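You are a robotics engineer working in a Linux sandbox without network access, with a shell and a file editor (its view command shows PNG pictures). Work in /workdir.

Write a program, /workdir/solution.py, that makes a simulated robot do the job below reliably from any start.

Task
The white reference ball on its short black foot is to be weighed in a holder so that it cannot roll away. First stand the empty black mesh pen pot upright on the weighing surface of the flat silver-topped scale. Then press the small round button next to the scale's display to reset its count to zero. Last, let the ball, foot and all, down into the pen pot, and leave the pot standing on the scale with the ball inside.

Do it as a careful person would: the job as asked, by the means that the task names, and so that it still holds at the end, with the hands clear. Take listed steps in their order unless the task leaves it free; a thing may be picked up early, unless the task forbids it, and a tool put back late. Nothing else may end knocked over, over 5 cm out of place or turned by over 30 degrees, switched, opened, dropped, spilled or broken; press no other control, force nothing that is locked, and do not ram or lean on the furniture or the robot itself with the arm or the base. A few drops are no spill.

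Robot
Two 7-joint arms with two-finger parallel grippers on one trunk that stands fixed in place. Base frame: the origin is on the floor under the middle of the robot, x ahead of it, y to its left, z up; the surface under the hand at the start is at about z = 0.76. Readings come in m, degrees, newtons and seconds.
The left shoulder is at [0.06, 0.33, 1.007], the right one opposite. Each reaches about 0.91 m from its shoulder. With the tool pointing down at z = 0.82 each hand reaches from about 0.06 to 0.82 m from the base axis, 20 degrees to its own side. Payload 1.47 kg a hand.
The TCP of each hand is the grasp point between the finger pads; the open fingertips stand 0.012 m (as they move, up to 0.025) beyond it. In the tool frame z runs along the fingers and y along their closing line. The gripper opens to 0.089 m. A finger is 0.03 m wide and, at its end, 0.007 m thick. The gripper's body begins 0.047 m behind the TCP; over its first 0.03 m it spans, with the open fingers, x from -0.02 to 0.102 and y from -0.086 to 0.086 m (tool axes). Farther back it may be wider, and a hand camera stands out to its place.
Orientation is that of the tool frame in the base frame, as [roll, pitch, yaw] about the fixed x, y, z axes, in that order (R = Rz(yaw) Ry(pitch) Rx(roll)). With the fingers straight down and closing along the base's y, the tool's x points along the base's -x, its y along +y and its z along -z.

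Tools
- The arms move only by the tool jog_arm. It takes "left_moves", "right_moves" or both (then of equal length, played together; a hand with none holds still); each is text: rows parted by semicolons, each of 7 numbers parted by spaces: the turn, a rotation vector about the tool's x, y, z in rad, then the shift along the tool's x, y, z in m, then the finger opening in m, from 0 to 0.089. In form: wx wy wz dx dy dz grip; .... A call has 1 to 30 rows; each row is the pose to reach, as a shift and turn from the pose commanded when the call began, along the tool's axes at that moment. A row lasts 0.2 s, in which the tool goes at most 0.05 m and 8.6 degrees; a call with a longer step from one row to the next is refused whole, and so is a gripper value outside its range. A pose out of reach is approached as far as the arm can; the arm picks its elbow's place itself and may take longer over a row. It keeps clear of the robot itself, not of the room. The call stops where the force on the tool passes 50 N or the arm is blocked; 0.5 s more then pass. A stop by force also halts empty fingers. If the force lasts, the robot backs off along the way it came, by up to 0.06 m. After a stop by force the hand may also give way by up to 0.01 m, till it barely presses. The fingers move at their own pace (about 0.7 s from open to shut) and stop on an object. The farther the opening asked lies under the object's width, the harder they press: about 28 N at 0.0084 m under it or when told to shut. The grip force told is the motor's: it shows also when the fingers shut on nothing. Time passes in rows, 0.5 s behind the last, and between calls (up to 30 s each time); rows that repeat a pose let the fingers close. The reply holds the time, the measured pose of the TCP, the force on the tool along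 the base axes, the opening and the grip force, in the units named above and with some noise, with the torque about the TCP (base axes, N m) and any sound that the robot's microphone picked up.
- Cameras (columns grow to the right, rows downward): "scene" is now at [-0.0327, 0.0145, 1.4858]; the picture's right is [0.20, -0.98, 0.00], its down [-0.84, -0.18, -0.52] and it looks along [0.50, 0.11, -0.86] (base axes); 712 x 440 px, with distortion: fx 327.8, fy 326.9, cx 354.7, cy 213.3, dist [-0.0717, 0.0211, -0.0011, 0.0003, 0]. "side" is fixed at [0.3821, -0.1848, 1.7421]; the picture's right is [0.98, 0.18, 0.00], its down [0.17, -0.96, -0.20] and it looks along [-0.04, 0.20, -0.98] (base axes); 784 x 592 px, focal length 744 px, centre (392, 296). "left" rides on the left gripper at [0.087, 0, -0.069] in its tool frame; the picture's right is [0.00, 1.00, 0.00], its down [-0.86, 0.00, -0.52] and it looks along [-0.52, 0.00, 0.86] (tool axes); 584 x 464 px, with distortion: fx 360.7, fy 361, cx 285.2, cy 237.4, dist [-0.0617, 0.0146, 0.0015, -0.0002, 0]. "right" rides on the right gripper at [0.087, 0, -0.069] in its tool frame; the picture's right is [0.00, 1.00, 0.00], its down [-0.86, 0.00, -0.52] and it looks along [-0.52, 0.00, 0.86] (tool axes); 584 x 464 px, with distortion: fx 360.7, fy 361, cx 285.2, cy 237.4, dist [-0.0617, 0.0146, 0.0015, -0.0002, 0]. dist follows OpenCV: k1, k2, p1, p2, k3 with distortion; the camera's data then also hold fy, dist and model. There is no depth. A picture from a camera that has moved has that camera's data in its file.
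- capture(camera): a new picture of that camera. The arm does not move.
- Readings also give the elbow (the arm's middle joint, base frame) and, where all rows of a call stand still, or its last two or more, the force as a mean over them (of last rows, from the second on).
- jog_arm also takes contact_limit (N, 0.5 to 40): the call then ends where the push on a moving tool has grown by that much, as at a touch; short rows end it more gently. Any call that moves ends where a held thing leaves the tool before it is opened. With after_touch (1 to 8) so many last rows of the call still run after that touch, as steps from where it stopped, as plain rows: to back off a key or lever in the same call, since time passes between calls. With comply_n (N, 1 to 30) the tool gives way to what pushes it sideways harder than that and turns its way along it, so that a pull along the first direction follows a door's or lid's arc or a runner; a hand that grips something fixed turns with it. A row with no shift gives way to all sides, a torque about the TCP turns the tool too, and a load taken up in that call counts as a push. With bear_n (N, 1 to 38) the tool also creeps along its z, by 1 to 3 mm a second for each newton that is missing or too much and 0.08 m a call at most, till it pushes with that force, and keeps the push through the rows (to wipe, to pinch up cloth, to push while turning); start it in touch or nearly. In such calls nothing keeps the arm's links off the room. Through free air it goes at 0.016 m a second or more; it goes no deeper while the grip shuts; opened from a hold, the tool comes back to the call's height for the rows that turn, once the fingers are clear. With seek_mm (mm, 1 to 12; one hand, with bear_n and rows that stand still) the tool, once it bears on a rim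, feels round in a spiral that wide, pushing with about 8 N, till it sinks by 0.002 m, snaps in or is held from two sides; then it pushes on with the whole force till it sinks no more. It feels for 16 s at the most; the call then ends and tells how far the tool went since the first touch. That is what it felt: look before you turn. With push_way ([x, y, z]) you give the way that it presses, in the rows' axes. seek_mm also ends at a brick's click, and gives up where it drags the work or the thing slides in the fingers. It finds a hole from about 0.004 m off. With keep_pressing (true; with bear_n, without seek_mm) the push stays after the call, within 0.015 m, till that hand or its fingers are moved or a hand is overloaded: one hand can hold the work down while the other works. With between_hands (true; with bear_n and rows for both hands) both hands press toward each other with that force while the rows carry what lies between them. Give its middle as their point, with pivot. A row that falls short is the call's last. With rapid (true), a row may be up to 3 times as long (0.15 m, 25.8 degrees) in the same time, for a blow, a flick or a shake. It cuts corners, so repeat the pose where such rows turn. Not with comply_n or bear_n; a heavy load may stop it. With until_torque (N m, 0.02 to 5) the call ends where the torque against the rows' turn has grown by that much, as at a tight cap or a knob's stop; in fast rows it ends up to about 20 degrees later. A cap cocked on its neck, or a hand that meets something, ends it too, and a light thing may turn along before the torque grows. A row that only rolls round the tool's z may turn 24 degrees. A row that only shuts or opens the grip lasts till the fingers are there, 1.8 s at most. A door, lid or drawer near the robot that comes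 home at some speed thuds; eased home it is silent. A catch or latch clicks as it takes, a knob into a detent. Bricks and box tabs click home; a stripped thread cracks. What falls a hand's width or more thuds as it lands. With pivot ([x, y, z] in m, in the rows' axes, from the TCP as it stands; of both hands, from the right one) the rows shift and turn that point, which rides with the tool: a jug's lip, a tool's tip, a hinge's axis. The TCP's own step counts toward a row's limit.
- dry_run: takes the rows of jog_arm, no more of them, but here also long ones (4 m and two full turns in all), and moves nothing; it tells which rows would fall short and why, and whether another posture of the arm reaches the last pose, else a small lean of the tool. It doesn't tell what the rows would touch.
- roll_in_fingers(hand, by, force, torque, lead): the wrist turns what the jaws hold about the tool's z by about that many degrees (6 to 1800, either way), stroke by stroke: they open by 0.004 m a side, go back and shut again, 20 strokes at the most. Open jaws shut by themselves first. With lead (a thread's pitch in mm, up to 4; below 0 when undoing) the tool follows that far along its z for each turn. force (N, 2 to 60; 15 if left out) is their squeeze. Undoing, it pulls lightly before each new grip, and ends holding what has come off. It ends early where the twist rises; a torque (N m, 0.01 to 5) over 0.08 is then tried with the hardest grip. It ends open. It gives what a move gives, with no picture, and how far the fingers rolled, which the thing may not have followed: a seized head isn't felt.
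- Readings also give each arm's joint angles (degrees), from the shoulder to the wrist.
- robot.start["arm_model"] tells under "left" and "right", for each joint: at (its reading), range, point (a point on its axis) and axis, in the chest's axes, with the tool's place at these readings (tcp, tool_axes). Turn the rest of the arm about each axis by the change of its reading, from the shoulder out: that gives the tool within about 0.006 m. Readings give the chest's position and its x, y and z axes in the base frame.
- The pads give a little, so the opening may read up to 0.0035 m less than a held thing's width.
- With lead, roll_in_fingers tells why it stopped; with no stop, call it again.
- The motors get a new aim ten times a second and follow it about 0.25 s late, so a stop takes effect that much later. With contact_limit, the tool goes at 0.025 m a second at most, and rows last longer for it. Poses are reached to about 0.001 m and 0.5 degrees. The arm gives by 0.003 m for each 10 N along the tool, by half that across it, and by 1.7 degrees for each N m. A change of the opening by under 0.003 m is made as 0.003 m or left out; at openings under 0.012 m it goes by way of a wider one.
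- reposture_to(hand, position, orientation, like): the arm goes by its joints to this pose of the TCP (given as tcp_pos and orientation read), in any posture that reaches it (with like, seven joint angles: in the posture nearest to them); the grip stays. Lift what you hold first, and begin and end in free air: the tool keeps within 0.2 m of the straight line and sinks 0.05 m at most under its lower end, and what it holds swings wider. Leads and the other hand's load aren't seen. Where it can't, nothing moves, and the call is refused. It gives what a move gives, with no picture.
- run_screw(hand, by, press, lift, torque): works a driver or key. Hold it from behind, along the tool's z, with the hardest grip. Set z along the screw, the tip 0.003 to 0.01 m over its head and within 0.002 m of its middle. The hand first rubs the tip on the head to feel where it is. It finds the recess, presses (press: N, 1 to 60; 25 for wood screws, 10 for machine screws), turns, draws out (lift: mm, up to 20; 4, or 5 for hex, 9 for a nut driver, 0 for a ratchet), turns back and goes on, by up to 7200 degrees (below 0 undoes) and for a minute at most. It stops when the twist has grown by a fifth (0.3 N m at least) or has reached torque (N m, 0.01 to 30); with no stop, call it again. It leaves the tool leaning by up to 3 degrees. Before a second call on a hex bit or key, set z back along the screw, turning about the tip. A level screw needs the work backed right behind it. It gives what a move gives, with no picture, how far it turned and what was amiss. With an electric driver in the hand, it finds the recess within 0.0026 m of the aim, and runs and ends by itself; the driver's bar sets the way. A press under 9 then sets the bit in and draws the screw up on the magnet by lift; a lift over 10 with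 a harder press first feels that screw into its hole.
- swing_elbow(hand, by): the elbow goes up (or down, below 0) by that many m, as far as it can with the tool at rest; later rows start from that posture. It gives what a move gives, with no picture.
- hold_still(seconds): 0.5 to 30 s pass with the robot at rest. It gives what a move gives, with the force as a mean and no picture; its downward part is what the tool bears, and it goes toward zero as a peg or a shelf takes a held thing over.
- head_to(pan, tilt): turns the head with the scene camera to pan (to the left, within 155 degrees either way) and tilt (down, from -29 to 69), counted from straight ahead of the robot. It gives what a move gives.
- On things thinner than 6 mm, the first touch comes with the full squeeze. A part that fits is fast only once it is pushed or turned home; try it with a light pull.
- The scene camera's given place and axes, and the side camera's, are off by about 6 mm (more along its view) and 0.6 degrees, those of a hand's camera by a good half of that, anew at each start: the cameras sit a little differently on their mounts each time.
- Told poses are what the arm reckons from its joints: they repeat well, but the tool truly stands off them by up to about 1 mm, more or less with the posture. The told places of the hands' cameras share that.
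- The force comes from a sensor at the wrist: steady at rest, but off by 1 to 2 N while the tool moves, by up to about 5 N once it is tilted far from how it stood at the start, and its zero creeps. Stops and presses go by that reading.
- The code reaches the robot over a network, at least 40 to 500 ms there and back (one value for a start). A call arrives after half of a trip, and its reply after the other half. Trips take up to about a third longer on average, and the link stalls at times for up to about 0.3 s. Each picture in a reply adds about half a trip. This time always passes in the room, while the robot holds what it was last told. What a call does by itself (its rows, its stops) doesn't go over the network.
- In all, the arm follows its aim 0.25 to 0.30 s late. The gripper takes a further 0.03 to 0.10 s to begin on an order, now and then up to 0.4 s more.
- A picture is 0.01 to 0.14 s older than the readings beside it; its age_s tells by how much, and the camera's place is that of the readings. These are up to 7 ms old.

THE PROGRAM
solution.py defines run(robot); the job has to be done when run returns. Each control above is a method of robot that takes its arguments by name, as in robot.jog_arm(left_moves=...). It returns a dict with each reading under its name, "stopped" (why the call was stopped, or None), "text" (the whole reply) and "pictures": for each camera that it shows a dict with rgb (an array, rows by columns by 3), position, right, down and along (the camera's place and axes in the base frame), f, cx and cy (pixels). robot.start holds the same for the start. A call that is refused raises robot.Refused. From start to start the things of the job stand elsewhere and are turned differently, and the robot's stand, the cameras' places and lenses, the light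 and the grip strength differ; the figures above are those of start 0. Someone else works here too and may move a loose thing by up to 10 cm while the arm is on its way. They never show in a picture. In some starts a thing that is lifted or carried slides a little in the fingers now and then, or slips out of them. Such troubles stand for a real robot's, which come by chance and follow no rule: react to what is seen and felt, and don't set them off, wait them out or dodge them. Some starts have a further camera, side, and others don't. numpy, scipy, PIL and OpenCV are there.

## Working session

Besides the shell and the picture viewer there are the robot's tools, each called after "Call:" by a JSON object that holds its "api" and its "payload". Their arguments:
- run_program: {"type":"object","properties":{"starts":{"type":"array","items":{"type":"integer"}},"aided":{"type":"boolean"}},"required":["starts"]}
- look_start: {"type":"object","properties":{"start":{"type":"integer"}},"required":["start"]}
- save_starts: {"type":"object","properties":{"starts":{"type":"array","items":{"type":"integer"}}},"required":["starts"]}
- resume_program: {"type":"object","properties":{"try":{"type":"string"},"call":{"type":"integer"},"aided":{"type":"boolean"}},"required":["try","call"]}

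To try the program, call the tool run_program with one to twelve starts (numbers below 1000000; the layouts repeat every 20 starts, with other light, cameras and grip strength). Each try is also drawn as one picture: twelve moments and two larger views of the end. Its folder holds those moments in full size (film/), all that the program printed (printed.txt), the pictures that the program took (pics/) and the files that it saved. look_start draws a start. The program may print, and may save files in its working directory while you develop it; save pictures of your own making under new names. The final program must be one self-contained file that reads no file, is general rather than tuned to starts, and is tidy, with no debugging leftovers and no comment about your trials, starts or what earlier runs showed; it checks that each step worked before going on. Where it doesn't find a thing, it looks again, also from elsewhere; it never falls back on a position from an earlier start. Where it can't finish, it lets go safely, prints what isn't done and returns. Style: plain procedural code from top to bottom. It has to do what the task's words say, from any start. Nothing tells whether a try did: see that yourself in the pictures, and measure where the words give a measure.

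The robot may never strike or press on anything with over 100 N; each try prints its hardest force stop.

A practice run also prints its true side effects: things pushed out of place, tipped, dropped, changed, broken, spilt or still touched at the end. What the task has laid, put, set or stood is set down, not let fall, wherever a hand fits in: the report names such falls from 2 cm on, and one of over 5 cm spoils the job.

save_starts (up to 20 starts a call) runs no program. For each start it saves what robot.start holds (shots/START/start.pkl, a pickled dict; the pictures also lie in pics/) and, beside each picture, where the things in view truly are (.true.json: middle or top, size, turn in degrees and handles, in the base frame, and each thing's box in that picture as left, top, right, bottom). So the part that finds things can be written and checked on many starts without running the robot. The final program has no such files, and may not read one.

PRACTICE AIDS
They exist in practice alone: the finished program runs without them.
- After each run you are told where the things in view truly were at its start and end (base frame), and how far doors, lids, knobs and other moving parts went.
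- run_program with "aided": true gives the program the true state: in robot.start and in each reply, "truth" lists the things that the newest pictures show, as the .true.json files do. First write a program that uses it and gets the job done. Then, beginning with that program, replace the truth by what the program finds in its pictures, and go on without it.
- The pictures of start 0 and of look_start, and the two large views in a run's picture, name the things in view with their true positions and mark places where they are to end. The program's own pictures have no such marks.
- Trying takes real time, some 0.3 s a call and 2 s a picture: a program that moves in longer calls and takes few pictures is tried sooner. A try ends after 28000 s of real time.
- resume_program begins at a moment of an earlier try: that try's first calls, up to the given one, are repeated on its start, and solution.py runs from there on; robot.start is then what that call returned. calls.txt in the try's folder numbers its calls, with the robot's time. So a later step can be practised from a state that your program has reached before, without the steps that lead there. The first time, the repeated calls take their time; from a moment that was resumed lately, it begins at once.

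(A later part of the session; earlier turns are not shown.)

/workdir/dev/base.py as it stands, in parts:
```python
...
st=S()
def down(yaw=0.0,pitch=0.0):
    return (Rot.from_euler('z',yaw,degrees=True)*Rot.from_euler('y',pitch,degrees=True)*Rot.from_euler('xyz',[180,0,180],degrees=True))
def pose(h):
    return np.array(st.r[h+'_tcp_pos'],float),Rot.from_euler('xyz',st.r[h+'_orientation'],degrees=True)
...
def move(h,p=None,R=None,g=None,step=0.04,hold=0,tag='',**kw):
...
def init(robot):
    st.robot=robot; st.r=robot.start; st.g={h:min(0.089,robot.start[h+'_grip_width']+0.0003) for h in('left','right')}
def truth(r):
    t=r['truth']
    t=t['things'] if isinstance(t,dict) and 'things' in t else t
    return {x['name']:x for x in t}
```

View /workdir/tmp/a.png

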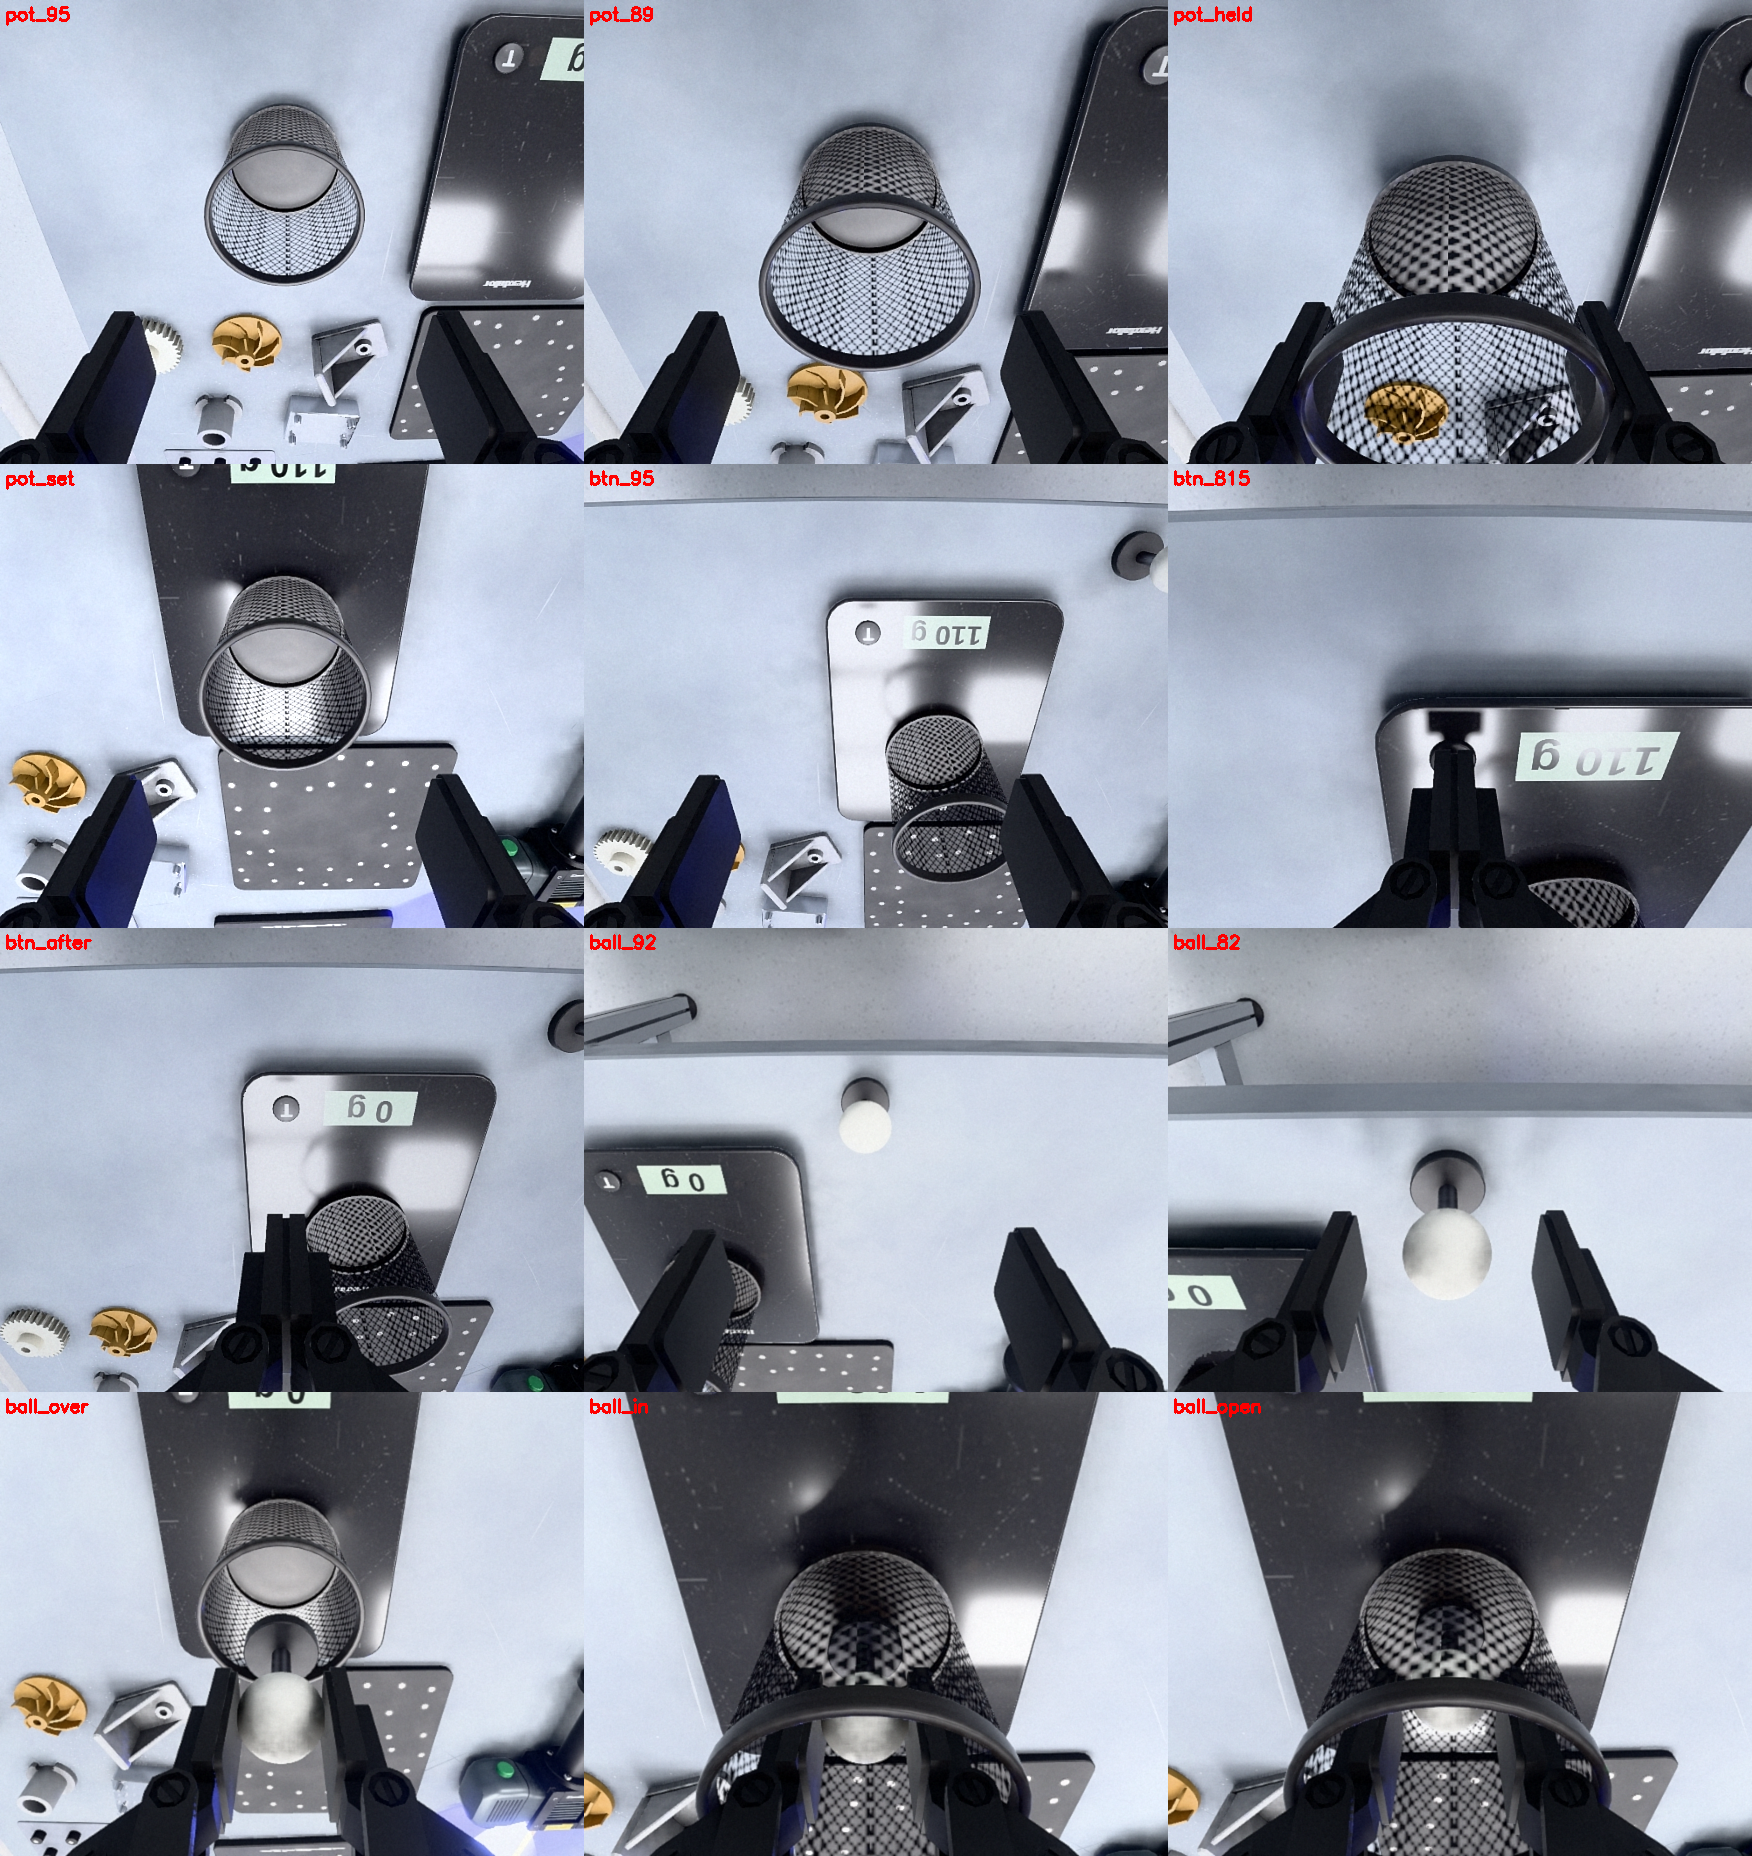

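```bash
cd /workdir; cat > dev/e2.py <<'E'
N=[0]; T={}
def look(c,name):
    r=st.robot.capture(camera=c); st.r=r
    p=r['pictures'][c]; N[0]+=1
    t=truth(r)
    for k,v in t.items():
        if k in T and 'centre' in v and k in('pen pot','reference sphere','bench scale') and (np.linalg.norm(np.array(v['centre'])-T[k]['centre'])>0.0025 or v.get('tilt')!=T[k].get('tilt')):
            print('   TRUTH',name,k,T[k]['centre'],'->',v['centre'],'tilt',v.get('tilt'))
    T.update(t)
    q=dict(p); q['rgb']=cv2.imencode('.png',p['rgb'])[1]
    pickle.dump((q,{k:v for k,v in r.items() if k not in('pictures','truth')},dict(T),list(t)),open('%02d_%s_%s.pkl'%(N[0],name,c),'wb'))
def P(n): return np.array(T[n]['centre'] if 'centre' in T[n] else T[n]['top'])
def run(robot):
    init(robot)
    T.update(truth(robot.start))
    robot.head_to(pan=0,tilt=55)
    move('left',[0.36,0.22,1.10],down(0),tag='surveyL')
    move('right',[0.36,-0.22,1.10],down(0),tag='surveyR')
    look('left','survey'); look('right','survey'); look('scene','survey')
    for attempt in range(3):
        for k in range(3):
            pot=P('pen pot')
            move('right',[pot[0],pot[1],0.96],down(0),g=0.089,tag='pot96'); look('right','pot96')
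            pot=P('pen pot')
            move('right',[pot[0],pot[1],0.885],down(0),tag='pot885'); look('right','pot885')
            if np.linalg.norm(P('pen pot')-pot)<0.002: break
        if T['pen pot']['tilt']>5: return
        move('right',[pot[0],pot[1],0.835],down(0),step=0.01,contact_limit=5,tag='potdown')
        move('right',g=0.068,hold=1,tag='potgrip')
        move('right',[pot[0],pot[1],0.870],step=0.02,hold=2,tag='potlift'); look('right','potheld')
        pan=P('bench scale pan')
        move('right',[pan[0],pan[1],0.870],step=0.03,hold=2,tag='potcarry'); look('right','potover')
        if st.r['right_grip_width']<0.072:
            move('right',g=0.089,hold=1); move('right',pose('right')[0]+[0,0,0.1]); look('right','lost'); look('scene','lost'); continue
        move('right',[pan[0],pan[1],0.845],step=0.003,contact_limit=3,tag='potset')
        move('right',g=0.089,hold=1,tag='potopen')
        move('right',[pan[0],pan[1],0.96],tag='potup'); look('right','potset')
        break
    btn=P('bench scale tare button')
    move('right',[btn[0],btn[1],0.95],tag='btn95'); look('right','btn95')
    move('right',[btn[0],btn[1],0.87],tag='btn87'); look('right','btn87')
    move('right',[btn[0],btn[1],0.815],g=0,tag='btn815')
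    move('right',[btn[0],btn[1],0.795],step=0.002,contact_limit=6,tag='press')
    move('right',[btn[0],btn[1],0.87],tag='btnup'); look('right','btnafter')
    move('right',[0.36,-0.25,1.05],g=0.089,tag='park')
    for attempt in range(3):
        for k in range(3):
            ball=P('reference sphere')
            move('left',[ball[0]-0.05,ball[1],0.92],g=0.089,tag='ball92'); look('left','ball92')
            ball=P('reference sphere')
            move('left',[ball[0],ball[1],0.85],g=0.089,tag='ball85'); look('left','ball85')
            if np.linalg.norm(P('reference sphere')-ball)<0.002: break
        if T['reference sphere']['tilt']>5: return
        move('left',[ball[0],ball[1],0.8225],g=0.05,step=0.01,tag='balldown'); look('left','balldown')
        move('left',g=0.02,hold=1,tag='ballgrip')
        pot=P('pen pot')
        move('left',[ball[0],ball[1],0.85],step=0.02,hold=2,tag='balllift'); look('left','ballheld')
        u=ball[:2]-pot[:2]; u=pot[:2]+u/np.linalg.norm(u)*0.135
        move('left',[u[0],u[1],0.85],step=0.03,hold=2,tag='ballcarry'); look('left','ballnear')
        move('left',[u[0],u[1],0.955],step=0.03,hold=2,tag='ballraise'); look('left','ballraised')
        if st.r['left_grip_width']<0.025:
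            move('left',g=0.089,hold=1); look('left','lost'); look('scene','lost'); continue
        move('left',[pot[0],pot[1],0.955],step=0.03,hold=2,tag='ballover'); look('left','ballover')
        if st.r['left_grip_width']<0.025:
            move('left',g=0.089,hold=1); look('left','lost'); look('scene','lost'); continue
        pot=P('pen pot')
        move('left',[pot[0],pot[1],0.875],step=0.02,tag='ballin')
        move('left',[pot[0],pot[1],0.84],step=0.003,contact_limit=2,tag='balltouch'); look('left','balltouch')
        move('left',pose('left')[0]+[0,0,0.003],tag='ballback')
        move('left',g=0.033,hold=1,tag='ballopen'); look('left','ballopen')
        move('left',[pot[0],pot[1],0.95],step=0.02,tag='ballout'); look('left','ballout')
        move('left',[pot[0]-0.03,pot[1],1.0],g=0.089,step=0.02,tag='end'); look('left','end')
        break
E
sed -i "s/print(tag,r\['clock'\].*/print(tag,r['clock'],r[h+'_tcp_pos'],'F',r[h+'_contact_force'],'w',r[h+'_grip_width'],r[h+'_gripper_force'],(r['stopped'] or '')[:110],[l for l in r['text'].split('\\\\n') if ':' not in l or 'sound' in l or 'heard' in l][:3] if not r['stopped'] else '')/" dev/base.py; cat dev/base.py dev/e2.py > solution.py; python3 -c "import solution"
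```

```text
(no output)
```

Call:
{"api": "run_program", "payload": {"starts": [0,1,2,3,4,5], "aided": true}}

```text
start 0: the program crashed; ended at 5 s after 6 calls; force stops 0; side effects: none; picture: runs/003_start0/film.png
truly, at the start (base frame, m): pen pot middle [0.507, -0.192, 0.809], turned -132.0 degrees; bench scale pan top [0.538, 0.0, 0.778], turned -90.0 degrees; bench scale tare button middle [0.434, -0.055, 0.779], slid to -0.0 (shut 0.0, open 0.002); reference sphere middle [0.382, 0.131, 0.789], turned -138.0 degrees; bench scale middle [0.52, 0.0, 0.769], turned -90.0 degrees; broken bronze impeller middle [0.695, -0.23, 0.774], turned -90.0 degrees; nylon gear middle [0.7, -0.33, 0.773], turned -90.0 degrees
truly, at the end (base frame, m): pen pot middle [0.507, -0.192, 0.809], turned -132.0 degrees; bench scale pan top [0.538, 0.0, 0.778], turned -90.0 degrees; bench scale tare button middle [0.434, -0.055, 0.779], slid to -0.0 (shut 0.0, open 0.002); reference sphere middle [0.382, 0.131, 0.789], turned -138.0 degrees; bench scale middle [0.52, 0.0, 0.769], turned -90.0 degrees
truly, parts that move: bench scale tare button slides from 0 (shut) to 2 (open) mm: -0 at the start, -0 to -0 on the way, -0 at the end
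move surveyL 2.9 [0.3598, 0.2198, 1.0997] F [0.2, -0.1, -0.4] w 0.0887 0.0  []
move surveyR 4.0 [0.3599, -0.2198, 1.0997] F [0.0, -0.1, -0.1] w 0.0887 0.1  []
Traceback (most recent call last):
  File "solution.py", line 58, in run
    move('right',[pot[0],pot[1],0.96],down(0),g=0.089,tag='pot96'); look('right','pot96')
    ~~~~^^^^^^^^^^^^^^^^^^^^^^^^^^^^^^^^^^^^^^^^^^^^^^^^^^^^^^^^^^
  File "solution.py", line 13, in move
    p0,R0=pose(h)
          ~~~~^^^
  File "solution.py", line 8, in pose
    return np.array(st.r[h+'_tcp_pos'],float),Rot.from_euler('xyz',st.r[h+'_orientation'],degrees=True)
                    ~~~~^^^^^^^^^^^^^^
KeyError: 'right_tcp_pos'

start 1: the program crashed; ended at 5 s after 6 calls; force stops 0; side effects: none; picture: runs/003_start1/film.png
truly, at the start (base frame, m): pen pot middle [0.493, -0.311, 0.809], turned 174.0 degrees; bench scale pan top [0.488, -0.05, 0.778], turned -90.0 degrees; bench scale tare button middle [0.384, -0.105, 0.779], slid to -0.0 (shut 0.0, open 0.002); reference sphere middle [0.462, 0.14, 0.789], turned -124.0 degrees; bench scale middle [0.47, -0.05, 0.769], turned -90.0 degrees; broken bronze impeller middle [0.645, -0.28, 0.774], turned -90.0 degrees; cast bracket middle [0.65, -0.175, 0.785], turned -70.0 degrees
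truly, at the end (base frame, m): pen pot middle [0.493, -0.311, 0.809], turned 174.0 degrees; bench scale pan top [0.488, -0.05, 0.778], turned -90.0 degrees; bench scale tare button middle [0.384, -0.105, 0.779], slid to -0.0 (shut 0.0, open 0.002); reference sphere middle [0.462, 0.14, 0.789], turned -124.0 degrees; bench scale middle [0.47, -0.05, 0.769], turned -90.0 degrees; cast bracket middle [0.65, -0.175, 0.785], turned -70.0 degrees; broken bronze impeller middle [0.645, -0.28, 0.774], turned -90.0 degrees
truly, parts that move: bench scale tare button slides from 0 (shut) to 2 (open) mm: -0 at the start, -0 to -0 on the way, -0 at the end
move surveyL 2.9 [0.3595, 0.2208, 1.1003] F [0.2, 0.0, 0.1] w 0.0888 0.0  []
move surveyR 4.0 [0.3599, -0.2194, 1.0999] F [0.4, 0.1, -0.3] w 0.0888 0.1  []
Traceback (most recent call last):
  File "solution.py", line 58, in run
    move('right',[pot[0],pot[1],0.96],down(0),g=0.089,tag='pot96'); look('right','pot96')
    ~~~~^^^^^^^^^^^^^^^^^^^^^^^^^^^^^^^^^^^^^^^^^^^^^^^^^^^^^^^^^^
  File "solution.py", line 13, in move
    p0,R0=pose(h)
          ~~~~^^^
  File "solution.py", line 8, in pose
    return np.array(st.r[h+'_tcp_pos'],float),Rot.from_euler('xyz',st.r[h+'_orientation'],degrees=True)
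                    ~~~~^^^^^^^^^^^^^^
KeyError: 'right_tcp_pos'

start 2: the program crashed; ended at 6 s after 6 calls; force stops 0; side effects: none; picture: runs/003_start2/film.png
truly, at the start (base frame, m): pen pot middle [0.404, -0.27, 0.809], turned -164.0 degrees; bench scale pan top [0.538, -0.05, 0.778], turned -90.0 degrees; bench scale tare button middle [0.434, -0.105, 0.779], slid to -0.0 (shut 0.0, open 0.002); reference sphere middle [0.608, 0.363, 0.789], turned 156.0 degrees; bench scale middle [0.52, -0.05, 0.769], turned -90.0 degrees
truly, at the end (base frame, m): pen pot middle [0.404, -0.27, 0.809], turned -164.0 degrees; bench scale pan top [0.538, -0.05, 0.778], turned -90.0 degrees; bench scale tare button middle [0.434, -0.105, 0.779], slid to -0.0 (shut 0.0, open 0.002); reference sphere middle [0.608, 0.363, 0.789], turned 156.0 degrees; bench scale middle [0.52, -0.05, 0.769], turned -90.0 degrees
truly, parts that move: bench scale tare button slides from 0 (shut) to 2 (open) mm: -0 at the start, -0 to -0 on the way, -0 at the end
move surveyL 3.0 [0.3595, 0.2205, 1.0998] F [-0.5, 0.1, -0.2] w 0.0889 0.3  []
move surveyR 4.3 [0.3601, -0.2199, 1.1002] F [0.0, -0.2, 0.3] w 0.0889 0.1  []
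Traceback (most recent call last):
  File "solution.py", line 58, in run
    move('right',[pot[0],pot[1],0.96],down(0),g=0.089,tag='pot96'); look('right','pot96')
    ~~~~^^^^^^^^^^^^^^^^^^^^^^^^^^^^^^^^^^^^^^^^^^^^^^^^^^^^^^^^^^
  File "solution.py", line 13, in move
    p0,R0=pose(h)
          ~~~~^^^
  File "solution.py", line 8, in pose
    return np.array(st.r[h+'_tcp_pos'],float),Rot.from_euler('xyz',st.r[h+'_orientation'],degrees=True)
                    ~~~~^^^^^^^^^^^^^^
KeyError: 'right_tcp_pos'

start 3: the program crashed; ended at 4 s after 6 calls; force stops 0; side effects: none; picture: runs/003_start3/film.png
truly, at the start (base frame, m): pen pot middle [0.404, -0.389, 0.809], turned 132.0 degrees; bench scale pan top [0.538, -0.05, 0.778], turned -90.0 degrees; bench scale tare button middle [0.434, -0.105, 0.779], slid to -0.0 (shut 0.0, open 0.002); reference sphere middle [0.553, 0.321, 0.789], turned 37.0 degrees; bench scale middle [0.52, -0.05, 0.769], turned -90.0 degrees
truly, at the end (base frame, m): pen pot middle [0.404, -0.389, 0.809], turned 132.0 degrees; bench scale pan top [0.538, -0.05, 0.778], turned -90.0 degrees; bench scale tare button middle [0.434, -0.105, 0.779], slid to -0.0 (shut 0.0, open 0.002); reference sphere middle [0.553, 0.321, 0.789], turned 37.0 degrees; bench scale middle [0.52, -0.05, 0.769], turned -90.0 degrees
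truly, parts that move: bench scale tare button slides from 0 (shut) to 2 (open) mm: -0 at the start, -0 to -0 on the way, -0 at the end
move surveyL 2.8 [0.3594, 0.2203, 1.1001] F [0.2, -0.2, 0.1] w 0.0887 0.1  []
move surveyR 3.9 [0.3597, -0.2194, 1.0997] F [0.1, -0.1, -0.3] w 0.0887 0.1  []
Traceback (most recent call last):
  File "solution.py", line 58, in run
    move('right',[pot[0],pot[1],0.96],down(0),g=0.089,tag='pot96'); look('right','pot96')
    ~~~~^^^^^^^^^^^^^^^^^^^^^^^^^^^^^^^^^^^^^^^^^^^^^^^^^^^^^^^^^^
  File "solution.py", line 13, in move
    p0,R0=pose(h)
          ~~~~^^^
  File "solution.py", line 8, in pose
    return np.array(st.r[h+'_tcp_pos'],float),Rot.from_euler('xyz',st.r[h+'_orientation'],degrees=True)
                    ~~~~^^^^^^^^^^^^^^
KeyError: 'right_tcp_pos'

start 4: the program crashed; ended at 7 s after 6 calls; force stops 0; side effects: none; picture: runs/003_start4/film.png
truly, at the start (base frame, m): pen pot middle [0.417, -0.345, 0.809], turned 142.0 degrees; bench scale pan top [0.538, 0.0, 0.778], turned -90.0 degrees; bench scale tare button middle [0.434, -0.055, 0.779], slid to -0.0 (shut 0.0, open 0.002); reference sphere middle [0.403, 0.232, 0.789], turned -166.0 degrees; bench scale middle [0.52, 0.0, 0.769], turned -90.0 degrees
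truly, at the end (base frame, m): pen pot middle [0.417, -0.345, 0.809], turned 142.0 degrees; bench scale pan top [0.538, 0.0, 0.778], turned -90.0 degrees; bench scale tare button middle [0.434, -0.055, 0.779], slid to -0.0 (shut 0.0, open 0.002); reference sphere middle [0.403, 0.232, 0.789], turned -166.0 degrees; bench scale middle [0.52, 0.0, 0.769], turned -90.0 degrees
truly, parts that move: bench scale tare button slides from 0 (shut) to 2 (open) mm: -0 at the start, -0 to -0 on the way, -0 at the end
move surveyL 3.5 [0.3597, 0.2205, 1.0997] F [-0.6, -0.9, -0.1] w 0.0889 0.1  []
move surveyR 4.8 [0.3597, -0.2201, 1.1001] F [0.3, -0.1, 0.0] w 0.0889 0.1  []
Traceback (most recent call last):
  File "solution.py", line 58, in run
    move('right',[pot[0],pot[1],0.96],down(0),g=0.089,tag='pot96'); look('right','pot96')
    ~~~~^^^^^^^^^^^^^^^^^^^^^^^^^^^^^^^^^^^^^^^^^^^^^^^^^^^^^^^^^^
  File "solution.py", line 13, in move
    p0,R0=pose(h)
          ~~~~^^^
  File "solution.py", line 8, in pose
    return np.array(st.r[h+'_tcp_pos'],float),Rot.from_euler('xyz',st.r[h+'_orientation'],degrees=True)
                    ~~~~^^^^^^^^^^^^^^
KeyError: 'right_tcp_pos'

start 5: the program crashed; ended at 4 s after 6 calls; force stops 0; side effects: none; picture: runs/003_start5/film.png
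truly, at the start (base frame, m): pen pot middle [0.461, -0.227, 0.809], turned -150.0 degrees; bench scale pan top [0.488, 0.05, 0.778], turned -90.0 degrees; bench scale tare button middle [0.384, -0.005, 0.779], slid to -0.0 (shut 0.0, open 0.002); reference sphere middle [0.336, 0.274, 0.789], turned 15.0 degrees; bench scale middle [0.47, 0.05, 0.769], turned -90.0 degrees; broken bronze impeller middle [0.645, -0.18, 0.774], turned -90.0 degrees; cast bracket middle [0.65, -0.075, 0.785], turned -70.0 degrees
truly, at the end (base frame, m): pen pot middle [0.461, -0.227, 0.809], turned -150.0 degrees; bench scale pan top [0.488, 0.05, 0.778], turned -90.0 degrees; bench scale tare button middle [0.384, -0.005, 0.779], slid to -0.0 (shut 0.0, open 0.002); reference sphere middle [0.336, 0.274, 0.789], turned 15.0 degrees; bench scale middle [0.47, 0.05, 0.769], turned -90.0 degrees; broken bronze impeller middle [0.645, -0.18, 0.774], turned -90.0 degrees; nylon gear middle [0.65, -0.28, 0.773], turned -90.0 degrees
truly, parts that move: bench scale tare button slides from 0 (shut) to 2 (open) mm: -0 at the start, -0 to -0 on the way, -0 at the end
move surveyL 2.6 [0.3597, 0.2205, 1.0995] F [0.2, -0.2, -0.1] w 0.0888 0.0  []
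move surveyR 3.7 [0.3596, -0.2198, 1.1] F [0.1, 0.3, -0.2] w 0.0888 0.0  []
Traceback (most recent call last):
  File "solution.py", line 58, in run
    move('right',[pot[0],pot[1],0.96],down(0),g=0.089,tag='pot96'); look('right','pot96')
    ~~~~^^^^^^^^^^^^^^^^^^^^^^^^^^^^^^^^^^^^^^^^^^^^^^^^^^^^^^^^^^
  File "solution.py", line 13, in move
    p0,R0=pose(h)
          ~~~~^^^
  File "solution.py", line 8, in pose
    return np.array(st.r[h+'_tcp_pos'],float),Rot.from_euler('xyz',st.r[h+'_orientation'],degrees=True)
                    ~~~~^^^^^^^^^^^^^^
KeyError: 'right_tcp_pos'
```

```bash
cd /workdir; rm -rf runs/003_*; sed -i "s/r=st.robot.capture(camera=c); st.r=r/r=st.robot.capture(camera=c)/; s/{k:v for k,v in r.items() if k not in('pictures','truth')},dict(T)/{k:v for k,v in st.r.items() if k not in('pictures','truth')},dict(T)/" dev/e2.py; cat dev/base.py dev/e2.py > solution.py; python3 -c "
import pickle
p,r=pickle.load(open('runs/002_start0/pot_95.pkl','rb')); print({k:(v if k!='truth' else '...') for k,v in r.items()})"
```

```text
{'stopped': None, 'text': 'taken', 'taken': '', 'truth': '...'}
```

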